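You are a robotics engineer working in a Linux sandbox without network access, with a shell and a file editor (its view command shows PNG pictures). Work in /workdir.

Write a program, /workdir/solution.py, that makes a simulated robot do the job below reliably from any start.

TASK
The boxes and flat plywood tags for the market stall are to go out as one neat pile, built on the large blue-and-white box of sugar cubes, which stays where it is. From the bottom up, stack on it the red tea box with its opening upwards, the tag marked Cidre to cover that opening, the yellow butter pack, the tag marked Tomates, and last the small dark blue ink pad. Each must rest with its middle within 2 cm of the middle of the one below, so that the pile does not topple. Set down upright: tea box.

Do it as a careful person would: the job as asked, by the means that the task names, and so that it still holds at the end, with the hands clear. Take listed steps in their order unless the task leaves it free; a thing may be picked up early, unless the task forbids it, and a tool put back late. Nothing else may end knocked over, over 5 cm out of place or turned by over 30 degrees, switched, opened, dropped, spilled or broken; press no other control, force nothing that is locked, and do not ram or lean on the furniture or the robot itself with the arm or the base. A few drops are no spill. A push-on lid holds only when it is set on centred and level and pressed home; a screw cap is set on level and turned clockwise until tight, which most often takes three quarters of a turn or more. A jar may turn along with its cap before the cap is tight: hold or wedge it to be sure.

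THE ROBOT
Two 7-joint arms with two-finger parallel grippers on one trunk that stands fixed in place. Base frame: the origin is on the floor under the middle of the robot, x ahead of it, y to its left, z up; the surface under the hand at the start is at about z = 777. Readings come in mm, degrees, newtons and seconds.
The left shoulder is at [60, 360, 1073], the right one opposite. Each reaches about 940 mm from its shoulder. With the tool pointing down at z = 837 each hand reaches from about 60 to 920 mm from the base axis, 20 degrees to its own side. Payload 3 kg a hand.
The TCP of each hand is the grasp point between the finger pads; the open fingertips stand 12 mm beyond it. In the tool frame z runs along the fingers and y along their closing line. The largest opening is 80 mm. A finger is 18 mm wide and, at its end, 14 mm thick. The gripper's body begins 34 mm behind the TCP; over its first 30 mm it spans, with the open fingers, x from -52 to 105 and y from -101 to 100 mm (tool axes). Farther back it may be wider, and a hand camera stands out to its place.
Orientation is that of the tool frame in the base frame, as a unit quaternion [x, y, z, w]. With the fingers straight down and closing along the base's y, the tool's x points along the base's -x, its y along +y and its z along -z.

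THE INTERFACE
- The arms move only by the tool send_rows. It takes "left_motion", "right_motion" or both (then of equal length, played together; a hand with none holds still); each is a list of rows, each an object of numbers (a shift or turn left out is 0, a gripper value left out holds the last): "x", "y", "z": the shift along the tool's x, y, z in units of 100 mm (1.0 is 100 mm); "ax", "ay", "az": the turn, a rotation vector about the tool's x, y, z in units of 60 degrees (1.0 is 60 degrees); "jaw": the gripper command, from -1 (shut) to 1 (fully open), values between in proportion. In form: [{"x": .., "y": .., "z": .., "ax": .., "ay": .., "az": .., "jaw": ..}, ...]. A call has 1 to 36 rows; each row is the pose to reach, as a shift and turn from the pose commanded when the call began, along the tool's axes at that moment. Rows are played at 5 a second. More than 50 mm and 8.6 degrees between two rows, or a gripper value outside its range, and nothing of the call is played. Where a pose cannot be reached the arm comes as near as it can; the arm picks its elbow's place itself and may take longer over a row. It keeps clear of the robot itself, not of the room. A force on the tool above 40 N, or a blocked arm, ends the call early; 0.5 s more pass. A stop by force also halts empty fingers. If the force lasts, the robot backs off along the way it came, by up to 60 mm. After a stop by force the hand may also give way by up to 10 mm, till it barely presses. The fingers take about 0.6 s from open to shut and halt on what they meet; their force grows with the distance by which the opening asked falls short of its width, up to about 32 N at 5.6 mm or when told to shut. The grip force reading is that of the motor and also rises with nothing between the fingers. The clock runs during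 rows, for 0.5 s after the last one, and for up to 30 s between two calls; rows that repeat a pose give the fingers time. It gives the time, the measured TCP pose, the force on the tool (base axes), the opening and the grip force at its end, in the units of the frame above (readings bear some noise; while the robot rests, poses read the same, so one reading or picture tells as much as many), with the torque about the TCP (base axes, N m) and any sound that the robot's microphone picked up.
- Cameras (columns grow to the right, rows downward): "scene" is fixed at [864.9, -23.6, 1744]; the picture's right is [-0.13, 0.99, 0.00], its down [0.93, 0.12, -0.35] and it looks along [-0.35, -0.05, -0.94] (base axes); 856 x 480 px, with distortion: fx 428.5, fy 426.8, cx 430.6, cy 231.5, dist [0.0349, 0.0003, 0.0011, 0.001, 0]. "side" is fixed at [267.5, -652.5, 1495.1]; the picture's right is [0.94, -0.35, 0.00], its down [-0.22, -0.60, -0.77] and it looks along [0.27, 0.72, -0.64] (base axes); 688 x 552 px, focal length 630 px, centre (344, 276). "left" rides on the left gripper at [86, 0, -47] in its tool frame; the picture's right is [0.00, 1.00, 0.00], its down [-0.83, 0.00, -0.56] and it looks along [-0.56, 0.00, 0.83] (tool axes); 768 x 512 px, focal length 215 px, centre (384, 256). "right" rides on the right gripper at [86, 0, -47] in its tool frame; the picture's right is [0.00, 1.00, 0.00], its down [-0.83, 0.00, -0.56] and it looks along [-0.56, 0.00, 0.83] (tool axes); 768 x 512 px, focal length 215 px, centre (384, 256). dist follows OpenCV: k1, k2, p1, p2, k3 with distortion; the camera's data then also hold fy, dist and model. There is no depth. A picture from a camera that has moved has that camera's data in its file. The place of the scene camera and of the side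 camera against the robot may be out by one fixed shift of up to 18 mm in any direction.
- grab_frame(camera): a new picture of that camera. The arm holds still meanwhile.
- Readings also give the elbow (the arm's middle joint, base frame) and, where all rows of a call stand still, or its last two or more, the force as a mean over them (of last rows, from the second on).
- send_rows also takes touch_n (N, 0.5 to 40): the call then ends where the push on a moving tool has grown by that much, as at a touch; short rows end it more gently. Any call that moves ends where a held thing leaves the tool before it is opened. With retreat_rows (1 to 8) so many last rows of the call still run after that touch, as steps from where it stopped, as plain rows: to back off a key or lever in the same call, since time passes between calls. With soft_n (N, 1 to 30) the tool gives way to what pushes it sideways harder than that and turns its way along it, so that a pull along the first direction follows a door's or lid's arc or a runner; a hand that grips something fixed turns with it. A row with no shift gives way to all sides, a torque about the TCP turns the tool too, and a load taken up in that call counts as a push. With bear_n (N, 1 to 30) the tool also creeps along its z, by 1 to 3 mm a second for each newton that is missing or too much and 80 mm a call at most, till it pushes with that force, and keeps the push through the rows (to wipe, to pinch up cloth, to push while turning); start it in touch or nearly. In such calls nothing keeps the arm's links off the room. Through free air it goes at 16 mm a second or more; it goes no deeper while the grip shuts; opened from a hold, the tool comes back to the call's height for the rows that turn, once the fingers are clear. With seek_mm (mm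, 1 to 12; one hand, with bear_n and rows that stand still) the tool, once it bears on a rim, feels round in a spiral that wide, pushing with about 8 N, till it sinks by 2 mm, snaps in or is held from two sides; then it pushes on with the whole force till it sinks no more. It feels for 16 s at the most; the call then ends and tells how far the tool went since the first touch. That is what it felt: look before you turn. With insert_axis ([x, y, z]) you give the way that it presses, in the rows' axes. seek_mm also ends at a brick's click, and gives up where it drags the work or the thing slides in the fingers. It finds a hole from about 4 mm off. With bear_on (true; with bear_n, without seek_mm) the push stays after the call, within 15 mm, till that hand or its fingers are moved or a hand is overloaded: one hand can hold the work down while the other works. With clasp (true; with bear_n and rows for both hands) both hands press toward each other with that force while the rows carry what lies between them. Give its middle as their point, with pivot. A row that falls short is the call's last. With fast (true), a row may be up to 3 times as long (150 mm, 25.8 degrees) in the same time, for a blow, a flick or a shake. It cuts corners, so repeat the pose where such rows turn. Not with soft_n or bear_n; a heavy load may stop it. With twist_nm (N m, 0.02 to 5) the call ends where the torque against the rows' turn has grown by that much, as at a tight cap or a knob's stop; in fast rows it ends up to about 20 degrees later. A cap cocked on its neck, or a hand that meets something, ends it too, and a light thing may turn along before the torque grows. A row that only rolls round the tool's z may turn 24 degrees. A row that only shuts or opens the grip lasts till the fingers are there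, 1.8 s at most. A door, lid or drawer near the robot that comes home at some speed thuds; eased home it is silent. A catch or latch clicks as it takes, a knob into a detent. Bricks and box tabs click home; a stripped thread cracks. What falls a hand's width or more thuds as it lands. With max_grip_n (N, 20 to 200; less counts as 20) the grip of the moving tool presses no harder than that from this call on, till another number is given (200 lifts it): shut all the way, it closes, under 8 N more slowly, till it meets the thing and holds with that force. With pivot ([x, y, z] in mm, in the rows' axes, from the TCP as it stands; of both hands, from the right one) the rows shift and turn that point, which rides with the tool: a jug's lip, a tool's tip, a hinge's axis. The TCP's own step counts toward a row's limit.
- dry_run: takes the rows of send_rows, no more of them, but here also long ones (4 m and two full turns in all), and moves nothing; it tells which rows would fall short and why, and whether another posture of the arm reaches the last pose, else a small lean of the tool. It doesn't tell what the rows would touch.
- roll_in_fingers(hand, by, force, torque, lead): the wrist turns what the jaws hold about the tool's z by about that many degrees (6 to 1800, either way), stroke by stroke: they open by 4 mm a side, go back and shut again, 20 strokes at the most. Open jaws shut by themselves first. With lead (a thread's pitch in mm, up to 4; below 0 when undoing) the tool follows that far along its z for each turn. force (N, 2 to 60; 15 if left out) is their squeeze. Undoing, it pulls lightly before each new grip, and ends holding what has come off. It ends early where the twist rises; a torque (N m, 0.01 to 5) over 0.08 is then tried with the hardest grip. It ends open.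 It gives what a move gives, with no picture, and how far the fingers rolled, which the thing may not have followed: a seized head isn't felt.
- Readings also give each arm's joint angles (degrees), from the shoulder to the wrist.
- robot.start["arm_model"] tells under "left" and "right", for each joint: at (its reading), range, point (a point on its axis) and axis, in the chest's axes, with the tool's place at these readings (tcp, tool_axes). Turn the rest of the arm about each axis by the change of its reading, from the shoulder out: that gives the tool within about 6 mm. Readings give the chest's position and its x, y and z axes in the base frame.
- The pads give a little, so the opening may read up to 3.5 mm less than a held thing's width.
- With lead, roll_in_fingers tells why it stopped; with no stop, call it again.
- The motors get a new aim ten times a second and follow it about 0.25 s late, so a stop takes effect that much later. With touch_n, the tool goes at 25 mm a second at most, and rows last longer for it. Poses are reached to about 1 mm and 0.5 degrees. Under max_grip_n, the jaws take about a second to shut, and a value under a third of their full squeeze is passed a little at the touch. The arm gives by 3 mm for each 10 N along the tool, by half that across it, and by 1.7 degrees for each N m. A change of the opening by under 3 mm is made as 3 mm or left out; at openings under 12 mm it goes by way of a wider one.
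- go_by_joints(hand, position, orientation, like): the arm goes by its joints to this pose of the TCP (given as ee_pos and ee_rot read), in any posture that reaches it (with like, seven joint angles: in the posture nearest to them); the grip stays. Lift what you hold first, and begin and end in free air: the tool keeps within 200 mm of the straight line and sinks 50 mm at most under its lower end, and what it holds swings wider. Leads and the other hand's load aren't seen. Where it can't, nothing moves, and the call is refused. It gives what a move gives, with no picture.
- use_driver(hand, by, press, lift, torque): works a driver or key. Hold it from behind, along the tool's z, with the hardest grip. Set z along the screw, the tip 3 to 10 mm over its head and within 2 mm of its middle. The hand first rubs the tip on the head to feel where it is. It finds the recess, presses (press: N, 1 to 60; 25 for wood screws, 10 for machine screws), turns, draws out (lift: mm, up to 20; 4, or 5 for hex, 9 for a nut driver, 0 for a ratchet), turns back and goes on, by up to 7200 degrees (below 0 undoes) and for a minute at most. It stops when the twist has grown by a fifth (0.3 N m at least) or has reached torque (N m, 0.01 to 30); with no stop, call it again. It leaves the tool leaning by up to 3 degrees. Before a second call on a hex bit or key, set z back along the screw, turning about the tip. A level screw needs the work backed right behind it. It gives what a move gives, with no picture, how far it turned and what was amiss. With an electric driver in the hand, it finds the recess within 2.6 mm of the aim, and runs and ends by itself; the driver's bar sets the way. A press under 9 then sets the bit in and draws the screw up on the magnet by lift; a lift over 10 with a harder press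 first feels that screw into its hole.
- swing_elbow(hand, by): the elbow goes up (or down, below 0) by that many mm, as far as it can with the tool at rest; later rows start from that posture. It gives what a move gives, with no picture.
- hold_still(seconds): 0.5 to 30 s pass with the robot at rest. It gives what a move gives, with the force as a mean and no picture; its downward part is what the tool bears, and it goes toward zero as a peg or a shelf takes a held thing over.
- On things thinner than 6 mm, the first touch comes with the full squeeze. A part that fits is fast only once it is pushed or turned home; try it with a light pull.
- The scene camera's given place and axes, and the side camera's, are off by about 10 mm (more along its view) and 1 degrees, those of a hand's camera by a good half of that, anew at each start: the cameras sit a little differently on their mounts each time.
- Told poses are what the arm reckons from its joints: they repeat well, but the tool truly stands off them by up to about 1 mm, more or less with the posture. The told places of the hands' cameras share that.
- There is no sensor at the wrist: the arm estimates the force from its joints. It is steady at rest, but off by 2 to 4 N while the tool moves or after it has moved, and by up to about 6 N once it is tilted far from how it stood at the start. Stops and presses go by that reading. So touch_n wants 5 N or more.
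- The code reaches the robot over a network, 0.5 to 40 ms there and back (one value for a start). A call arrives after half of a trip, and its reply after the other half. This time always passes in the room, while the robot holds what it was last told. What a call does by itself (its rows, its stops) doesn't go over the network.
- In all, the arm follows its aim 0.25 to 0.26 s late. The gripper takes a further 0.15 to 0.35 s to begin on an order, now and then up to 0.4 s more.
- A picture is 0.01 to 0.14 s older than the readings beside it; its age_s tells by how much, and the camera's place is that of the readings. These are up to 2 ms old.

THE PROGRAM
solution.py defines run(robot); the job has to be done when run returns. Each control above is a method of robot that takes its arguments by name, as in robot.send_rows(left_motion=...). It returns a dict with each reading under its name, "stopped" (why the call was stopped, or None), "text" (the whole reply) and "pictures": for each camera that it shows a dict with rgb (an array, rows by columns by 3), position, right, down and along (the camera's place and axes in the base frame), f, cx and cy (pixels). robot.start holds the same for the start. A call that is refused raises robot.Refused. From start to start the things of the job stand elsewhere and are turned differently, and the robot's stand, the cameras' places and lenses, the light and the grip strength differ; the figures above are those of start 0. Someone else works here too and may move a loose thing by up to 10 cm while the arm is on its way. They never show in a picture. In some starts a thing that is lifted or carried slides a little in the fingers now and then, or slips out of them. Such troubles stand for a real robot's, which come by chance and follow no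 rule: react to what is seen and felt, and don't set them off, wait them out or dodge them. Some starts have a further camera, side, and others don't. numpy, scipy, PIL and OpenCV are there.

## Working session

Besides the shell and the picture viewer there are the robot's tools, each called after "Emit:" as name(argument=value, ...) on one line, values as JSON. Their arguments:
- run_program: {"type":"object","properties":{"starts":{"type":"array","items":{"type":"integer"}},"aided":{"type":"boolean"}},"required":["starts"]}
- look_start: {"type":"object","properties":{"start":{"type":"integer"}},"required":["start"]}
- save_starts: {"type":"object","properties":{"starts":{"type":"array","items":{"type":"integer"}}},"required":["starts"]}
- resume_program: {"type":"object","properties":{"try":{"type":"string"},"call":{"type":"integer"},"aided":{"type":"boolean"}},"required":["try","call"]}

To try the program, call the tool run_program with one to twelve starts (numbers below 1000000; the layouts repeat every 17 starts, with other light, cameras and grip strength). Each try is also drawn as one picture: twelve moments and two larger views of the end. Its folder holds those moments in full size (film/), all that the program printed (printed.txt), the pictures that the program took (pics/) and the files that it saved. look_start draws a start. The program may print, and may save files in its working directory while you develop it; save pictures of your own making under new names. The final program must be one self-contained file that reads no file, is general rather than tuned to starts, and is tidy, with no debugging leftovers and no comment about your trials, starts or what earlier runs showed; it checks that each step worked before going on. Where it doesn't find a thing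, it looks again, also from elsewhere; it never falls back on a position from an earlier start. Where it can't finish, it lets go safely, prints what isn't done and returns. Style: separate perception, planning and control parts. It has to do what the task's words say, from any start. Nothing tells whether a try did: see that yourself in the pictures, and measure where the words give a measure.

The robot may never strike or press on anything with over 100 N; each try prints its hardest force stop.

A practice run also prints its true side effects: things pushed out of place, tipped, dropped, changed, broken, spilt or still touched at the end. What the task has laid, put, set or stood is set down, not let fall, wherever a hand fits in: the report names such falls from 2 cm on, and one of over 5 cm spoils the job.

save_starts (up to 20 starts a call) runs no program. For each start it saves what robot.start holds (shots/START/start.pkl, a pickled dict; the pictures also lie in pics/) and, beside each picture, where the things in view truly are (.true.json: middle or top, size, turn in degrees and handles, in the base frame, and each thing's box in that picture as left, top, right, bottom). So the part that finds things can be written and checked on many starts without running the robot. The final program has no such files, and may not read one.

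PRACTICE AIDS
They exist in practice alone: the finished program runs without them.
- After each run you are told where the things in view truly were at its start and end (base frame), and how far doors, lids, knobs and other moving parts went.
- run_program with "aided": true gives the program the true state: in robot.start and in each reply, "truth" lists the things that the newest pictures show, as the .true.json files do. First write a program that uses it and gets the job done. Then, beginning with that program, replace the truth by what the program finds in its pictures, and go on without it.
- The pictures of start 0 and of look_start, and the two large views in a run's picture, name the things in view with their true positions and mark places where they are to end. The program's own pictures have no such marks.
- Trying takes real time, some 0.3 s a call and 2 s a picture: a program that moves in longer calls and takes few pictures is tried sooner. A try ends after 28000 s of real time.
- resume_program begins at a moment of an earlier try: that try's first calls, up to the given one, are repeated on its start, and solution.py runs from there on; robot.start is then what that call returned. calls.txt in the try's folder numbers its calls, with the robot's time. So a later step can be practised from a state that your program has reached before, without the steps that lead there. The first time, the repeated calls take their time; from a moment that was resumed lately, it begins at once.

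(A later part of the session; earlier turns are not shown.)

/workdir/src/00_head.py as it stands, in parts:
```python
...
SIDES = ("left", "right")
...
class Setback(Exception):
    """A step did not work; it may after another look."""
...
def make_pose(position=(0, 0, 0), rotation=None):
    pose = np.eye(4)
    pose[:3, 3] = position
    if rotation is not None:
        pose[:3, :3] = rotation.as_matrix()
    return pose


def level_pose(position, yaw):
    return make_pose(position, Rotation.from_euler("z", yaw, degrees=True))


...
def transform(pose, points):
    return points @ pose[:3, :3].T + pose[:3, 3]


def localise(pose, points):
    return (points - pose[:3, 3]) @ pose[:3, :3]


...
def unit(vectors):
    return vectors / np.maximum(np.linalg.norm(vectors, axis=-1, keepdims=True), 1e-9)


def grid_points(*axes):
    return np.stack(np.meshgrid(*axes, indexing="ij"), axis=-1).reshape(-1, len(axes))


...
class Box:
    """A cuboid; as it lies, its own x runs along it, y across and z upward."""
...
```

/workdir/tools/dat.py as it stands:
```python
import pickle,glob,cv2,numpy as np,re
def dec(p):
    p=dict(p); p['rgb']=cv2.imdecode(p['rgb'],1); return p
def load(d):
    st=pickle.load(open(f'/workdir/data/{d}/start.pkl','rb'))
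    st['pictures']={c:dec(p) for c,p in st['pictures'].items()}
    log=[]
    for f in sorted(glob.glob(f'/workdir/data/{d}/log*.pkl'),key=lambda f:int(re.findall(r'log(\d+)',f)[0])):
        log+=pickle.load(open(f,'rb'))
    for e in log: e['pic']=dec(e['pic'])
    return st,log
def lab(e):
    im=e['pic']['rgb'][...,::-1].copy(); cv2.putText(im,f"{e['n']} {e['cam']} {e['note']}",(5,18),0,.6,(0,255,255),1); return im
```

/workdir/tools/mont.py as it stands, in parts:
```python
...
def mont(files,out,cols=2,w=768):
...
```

View /workdir/viz/m.png

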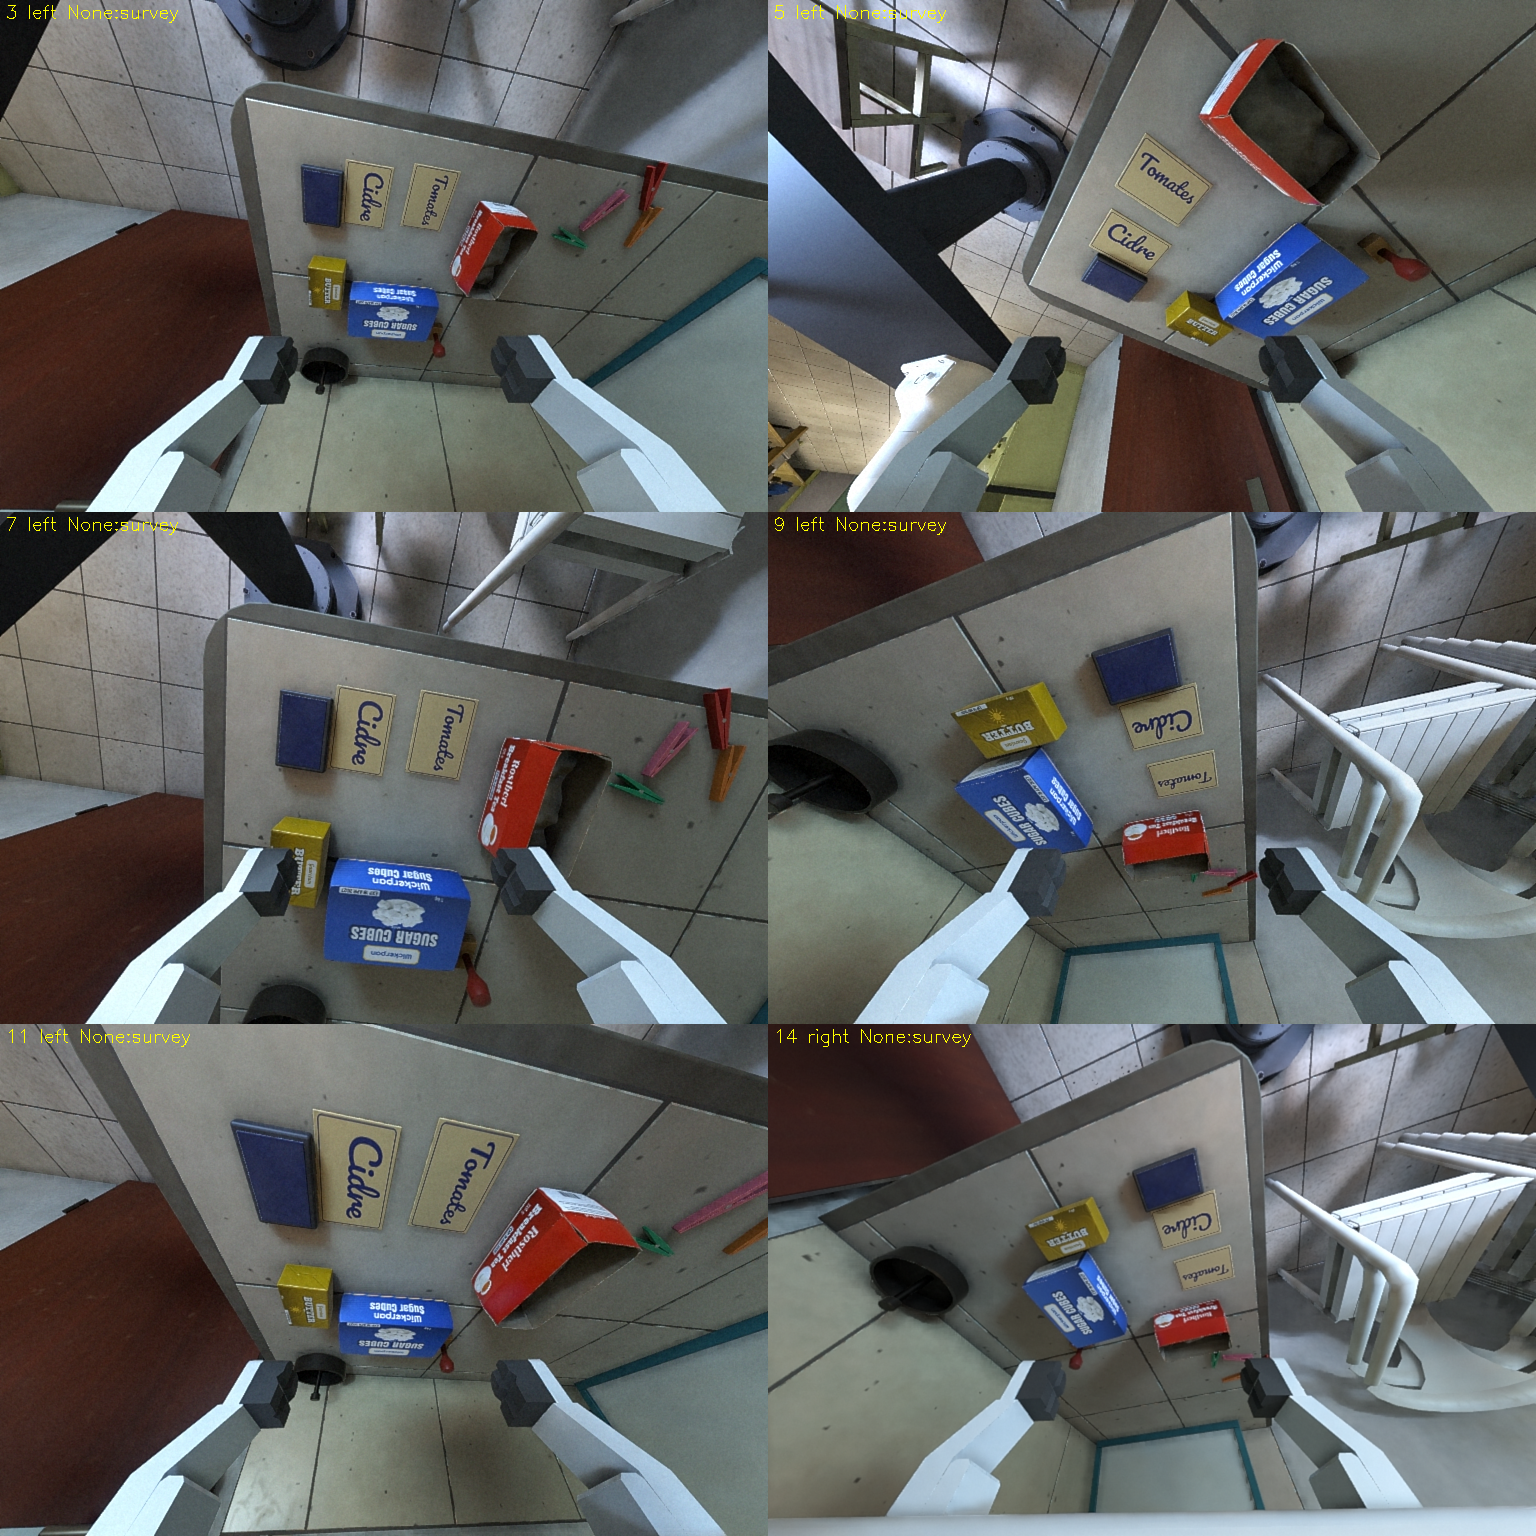

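```bash
cd /workdir && python3 - <<'EOF'
import pickle
for s in range(20):
    d=pickle.load(open(f'shots/{s}/start.pkl','rb'))
    print(s,[(c,p['rgb'].shape[:2],p['f'],p['cx'],p.get('model')) for c,p in d['pictures'].items() if c in('left','right')], d['left_ee_pos'],d['right_ee_pos'])
EOF
```

```text
0 [('right', (512, 768), 214.8, 384.0, None), ('left', (512, 768), 214.8, 384.0, None)] [599.4, 173.3, 1074.5] [491.4, -233.6, 1094.1]
1 [('right', (512, 768), 214.8, 384.0, None), ('left', (512, 768), 214.8, 384.0, None)] [448.8, 469.6, 1030.1] [405.6, 64.0, 1093.9]
2 [('right', (512, 768), 214.8, 384.0, None), ('left', (512, 768), 214.8, 384.0, None)] [623.9, 161.2, 1032.0] [498.8, -346.9, 1061.0]
3 [('right', (512, 768), 214.8, 384.0, None), ('left', (512, 768), 214.8, 384.0, None)] [651.3, 33.4, 1114.6] [436.0, -398.5, 1046.8]
4 [('right', (512, 768), 214.8, 384.0, None), ('left', (512, 768), 214.8, 384.0, None)] [68.9, 779.9, 1071.5] [484.6, 12.8, 1122.5]
5 [('right', (512, 768), 214.8, 384.0, None), ('left', (512, 768), 214.8, 384.0, None)] [552.0, 157.8, 1054.1] [574.2, -344.8, 1116.8]
6 [('right', (512, 768), 214.8, 384.0, None), ('left', (512, 768), 214.8, 384.0, None)] [490.2, 233.2, 1035.9] [602.9, -289.8, 1030.6]
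7 [('right', (512, 768), 214.8, 384.0, None), ('left', (512, 768), 214.8, 384.0, None)] [563.8, 273.4, 1103.9] [591.1, -280.5, 1106.7]
8 [('right', (512, 768), 214.8, 384.0, None), ('left', (512, 768), 214.8, 384.0, None)] [584.3, 20.7, 1027.1] [559.7, -402.6, 1081.7]
9 [('right', (512, 768), 214.8, 384.0, None), ('left', (512, 768), 214.8, 384.0, None)] [192.4, 758.6, 1035.6] [482.0, 55.7, 1033.5]
10 [('right', (512, 768), 214.8, 384.0, None), ('left', (512, 768), 214.8, 384.0, None)] [329.1, 461.8, 1101.9] [506.6, 92.4, 1080.0]
11 [('right', (512, 768), 214.8, 384.0, None), ('left', (512, 768), 214.8, 384.0, None)] [192.8, 759.2, 1029.9] [561.7, 33.3, 1111.2]
12 [('right', (512, 768), 214.8, 384.0, None), ('left', (512, 768), 214.8, 384.0, None)] [192.7, 758.4, 1042.8] [408.4, 43.7, 1077.1]
13 [('right', (512, 768), 214.8, 384.0, None), ('left', (512, 768), 214.8, 384.0, None)] [354.6, 539.9, 1042.0] [527.5, 103.4, 1012.4]
14 [('right', (512, 768), 214.8, 384.0, None), ('left', (512, 768), 214.8, 384.0, None)] [619.7, 116.4, 1097.7] [578.5, -319.5, 1110.0]
15 [('right', (512, 768), 214.8, 384.0, None), ('left', (512, 768), 214.8, 384.0, None)] [192.7, 758.8, 1054.5] [406.2, 60.5, 1108.2]
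16 [('right', (512, 768), 214.8, 384.0, None), ('left', (512, 768), 214.8, 384.0, None)] [547.0, 159.3, 1091.8] [537.8, -276.2, 1089.1]
17 [('right', (512, 768), 214.8, 384.0, None), ('left', (512, 768), 214.8, 384.0, None)] [535.5, 177.6, 1022.1] [461.6, -288.1, 1076.1]
18 [('right', (512, 768), 214.8, 384.0, None), ('left', (512, 768), 214.8, 384.0, None)] [402.5, 541.6, 1066.8] [483.6, 35.3, 1050.2]
19 [('right', (512, 768), 214.8, 384.0, None), ('left', (512, 768), 214.8, 384.0, None)] [638.2, 169.3, 1054.8] [436.4, -346.3, 1109.1]
```

```bash
cd /workdir && cat > src/10_see.py <<'EOF'
# ---------------------------------------------------------------------------
# Perception
# ---------------------------------------------------------------------------


@dataclass
class Camera:
    """What has been learnt about one hand camera: its shift on the mount and its colour cast."""

    mount: np.ndarray
    white: np.ndarray


class View:
    """One picture of a hand camera."""

    def __init__(self, picture, camera, tool, opening):
        self.camera, self.tool, self.opening = camera, tool, opening
        self.rgb = np.ascontiguousarray(picture["rgb"], np.uint8)
        self.told = make_pose(picture["position"], Rotation.from_matrix(
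            np.column_stack([picture[axis] for axis in ("right", "down", "along")])))
        self.lens = np.array([[picture["f"], 0, picture["cx"] - 0.5],
                              [0, picture.get("fy", picture["f"]), picture["cy"] - 0.5], [0, 0, 1]])

    @property
    def pose(self):
        return self.told @ self.camera.mount

    def project(self, points):
        local = localise(self.pose, points) @ self.lens.T
        return local[..., :2] / np.maximum(local[..., 2:], 1.0)

    def unmasked(self):
        """A picture that is 1 where the hand itself is not in the way."""
        mask = np.ones(self.rgb.shape[:2], np.uint8)
        gap = self.opening / 2
        finger = np.vstack([grid_points((-11, 11), (gap - 1.5, gap + 16), (14.5,)),
                            grid_points((-13, 13), (gap - 1.5, gap + 30), (-45,))])
        for points in (finger, finger * (1, -1, 1)):
            cv2.fillConvexPoly(mask, cv2.convexHull(np.int32(self.project(transform(self.tool, points)))), 0)
        mask[int(0.86 * len(mask)):] = 0
        return mask

    def from_above(self, image, grid, height):
        """The image as it looks from above if all that it shows lies at this height."""
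        plane = np.array([[grid.step, 0, 0], [0, grid.step, 0], [*grid.origin, height] - self.pose[:3, 3]])
        mapping = self.lens @ (plane @ self.pose[:3, :3]).T
        warped = cv2.warpPerspective(image, mapping, (grid.count,) * 2, flags=cv2.INTER_LINEAR | cv2.WARP_INVERSE_MAP)
        cells = np.arange(grid.count)
        warped[mapping[2, 0] * cells + mapping[2, 1] * cells[:, None] + mapping[2, 2] < 1] = 0
        return warped


@dataclass(frozen=True)
class Grid:
    """A square map of the counter; its columns run along x and its rows along y."""

    middle: np.ndarray
    radius: float
    step: float

    @property
    def origin(self):
        return self.middle[:2] - self.radius

    @property
    def count(self):
        return int(2 * self.radius / self.step) + 1

    def place(self, cells):
        return self.origin + self.step * np.asarray(cells)


def landmarks(view, grid, height):
    """Places on the counter, rays (camera frame) and descriptors of a view's distinct spots."""
    grey = cv2.createCLAHE(3.0, (6, 4)).apply(cv2.cvtColor(view.rgb, cv2.COLOR_RGB2GRAY))
    mask = cv2.erode(view.from_above(view.unmasked(), grid, height), np.ones((9, 9), np.uint8))
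    image = view.from_above(grey, grid, height)
    sift = cv2.SIFT_create(1500, contrastThreshold=0.02)
    upright = {spot.pt: cv2.KeyPoint(*spot.pt, spot.size, 0, 0, spot.octave) for spot in sift.detect(image, mask)}
    spots, descriptors = sift.compute(image, list(upright.values()))
    places = grid.place(np.reshape([spot.pt for spot in spots], (-1, 2)))
    rays = unit(localise(view.pose, np.column_stack([places, np.full(len(places), height)])))
    return places, rays, descriptors


def match_landmarks(views, grid, height):
    """For each spot found in two views: the indices of those views and its ray in each."""
    found = [landmarks(view, grid, height) for view in views]
    indices, rays = [], []
    for (a, first), (b, second) in itertools.combinations(enumerate(found), 2):
        if min(len(first[0]), len(second[0])) < 2:
            continue
        nearby = np.uint8(np.linalg.norm(first[0][:, None] - second[0], axis=-1) < 90)
        for pair in cv2.BFMatcher().knnMatch(first[2], second[2], 2, nearby):
            if len(pair) == 2 and pair[0].distance < min(0.7 * pair[1].distance, 280):
                indices.append((a, b))
                rays.append((first[1][pair[0].queryIdx], second[1][pair[0].trainIdx]))
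    return np.array(indices), np.array(rays)


def triangulate(poses, rays):
    """Where pairs of rays meet, by what angle (radians) they miss each other, and the sine between them."""
    origins, ways = poses[..., :3, 3], np.einsum("npij,npj->npi", poses[..., :3, :3], rays)
    across = np.cross(ways[:, 0], ways[:, 1])
    sine = np.maximum(np.linalg.norm(across, axis=1), 1e-6)
    base = origins[:, 1] - origins[:, 0]
    ranges = (np.cross(base[:, None], ways[:, ::-1]) * across[:, None]).sum(-1) / sine[:, None] ** 2
    miss = (base * across).sum(-1) / sine / np.maximum(np.linalg.norm(ranges, axis=1), 100)
    return (origins + ranges[..., None] * ways).mean(axis=1), miss, sine


def calibrate(views, middle, height):
    """Set the cameras' mounts so that the views agree; gives the landmarks' places in space."""
    cameras = list({id(view.camera): view.camera for view in views}.values())
    indices, rays = match_landmarks(views, Grid(middle, 520, 1.25), height)
    if len(indices) < 40:
        raise Setback("the pictures show too little to calibrate the cameras")

    def meet(values):
        for camera, (shift, turn) in zip(cameras, values.reshape(-1, 2, 3)):
            camera.mount = make_pose(6 * shift, Rotation.from_rotvec(0.6 * turn, degrees=True))
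        return triangulate(np.array([view.pose for view in views])[indices], rays)

    def residuals(values, scale):
        miss = meet(values)[1] / scale
        return np.concatenate([np.sign(miss) * np.sqrt(np.log1p(miss ** 2)), values])

    values = np.zeros(6 * len(cameras))
    for scale in (0.02, 0.006, 0.002):
        values = least_squares(residuals, values, args=(scale,), max_nfev=25).x
    points, miss, sine = meet(values)
    print(len(miss), np.median(np.abs(miss))*215, (values.reshape(-1,2,3)*[[6],[.6]]).round(2).reshape(-1,6))
    return points[(np.abs(miss) < 0.003) & (sine > 0.25)]


EOF
cat > tools/caltest.py <<'EOF'
import sys,time; sys.path.insert(0,'/workdir/tools')
from dat import *; from mont import mont
exec(open('src/00_head.py').read()+open('src/10_see.py').read())
np.set_printoptions(suppress=True,linewidth=160)
def mkview(e,cams):
    r=e['read']; c=e['cam']
    return View(e['pic'],cams[c],make_pose(r[c+'_ee_pos'],Rotation.from_quat(r[c+'_ee_rot'])),r[c+'_grip_width'])
def tbox(t):
    c=np.array(t['centre']); c[2]=np.mean(t['foot_top_z']); return Box(level_pose(c,t['yaw']),np.array(t['size']))
def draw(im,v,b,col,k=1):
    P=v.project(b.corners)
    for i in range(8):
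        for j in(1,2,4):
            if not i&j and abs(P).max()<3000: cv2.line(im,tuple(np.int32(((P[i]+.5)*k-.5)*16)),tuple(np.int32(((P[i|j]+.5)*k-.5)*16)),col,1,cv2.LINE_AA,4)
if __name__=='__main__':
  ims=[]
  for d in sys.argv[1:]:
    st,log=load(d); cams={s:Camera(np.eye(4),np.ones(3)) for s in SIDES}
    S=[e for e in log if 'survey' in e['note']]
    views=[mkview(e,cams) for e in S]
    T=[t for t in st['truth'] if 'size' in t and any(k in t['name'] for k in('tag','box','butter','ink'))]
    mid=np.mean([t['centre'] for t in T],0); z=T[0]['foot_top_z'][0]
    t0=time.time(); P=calibrate(views,mid,777.); print(d,time.time()-t0,len(P),'z hist',np.histogram(P[:,2]-z,np.arange(-5.5,7))[0])
    im=views[0].rgb[...,::-1].copy(); im[views[0].unmasked()==0]//=2
    for p in views[0].project(P[abs(P[:,2]-z)<2.5]): cv2.circle(im,tuple(np.int32(p)),2,(0,255,0),-1)
    ims.append(im)
    e=[e for e in log if e['note']=='tag Tomates:hover'][0]; v=mkview(e,cams); im=v.rgb[...,::-1].copy(); im[v.unmasked()==0]//=2
    for t in e['truth']:
        if 'size' in t: draw(im,v,tbox(t),(0,255,0))
    ims.append(im)
  mont(ims,'viz/m.png',2,768)
EOF
python3 tools/caltest.py 004_start0 004_start1 004_start6 004_start16
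```

```text
7874 0.3605446727877785 [[-5.1   1.75 -4.24  0.41 -0.19 -0.88]
 [-6.07 -1.79 10.47  0.78  0.45  0.39]]
004_start0 4.771569490432739 3731 z hist [  2   8   7  20  24  69  86 197 257 310 272 249]
5166 0.26960133687277643 [[ 5.15  0.54  1.51 -0.34  0.49  0.32]
 [ 0.03 -2.23 -6.65 -0.03 -0.61  0.04]]
004_start1 3.7463557720184326 2680 z hist [  5  10  10  25  64 115 239 424 646 258  54  33]
9209 0.2135828870055105 [[-3.13  2.26 10.04  0.07  0.13  0.15]
 [-1.56 -1.99  2.45 -0.35  0.26  0.62]]
004_start6 4.499520540237427 4887 z hist [  2   2  12  21  38  75 216 575 942 315  84  42]
8462 0.21229982691973523 [[ 1.47 -0.15 -1.86 -0.19 -0.17 -0.45]
 [-0.39 -3.9  -3.72 -0.04  0.07  0.54]]
004_start16 4.3638763427734375 4504 z hist [  6   8  13  36  78 258 487 652 675 239  61  20]
```

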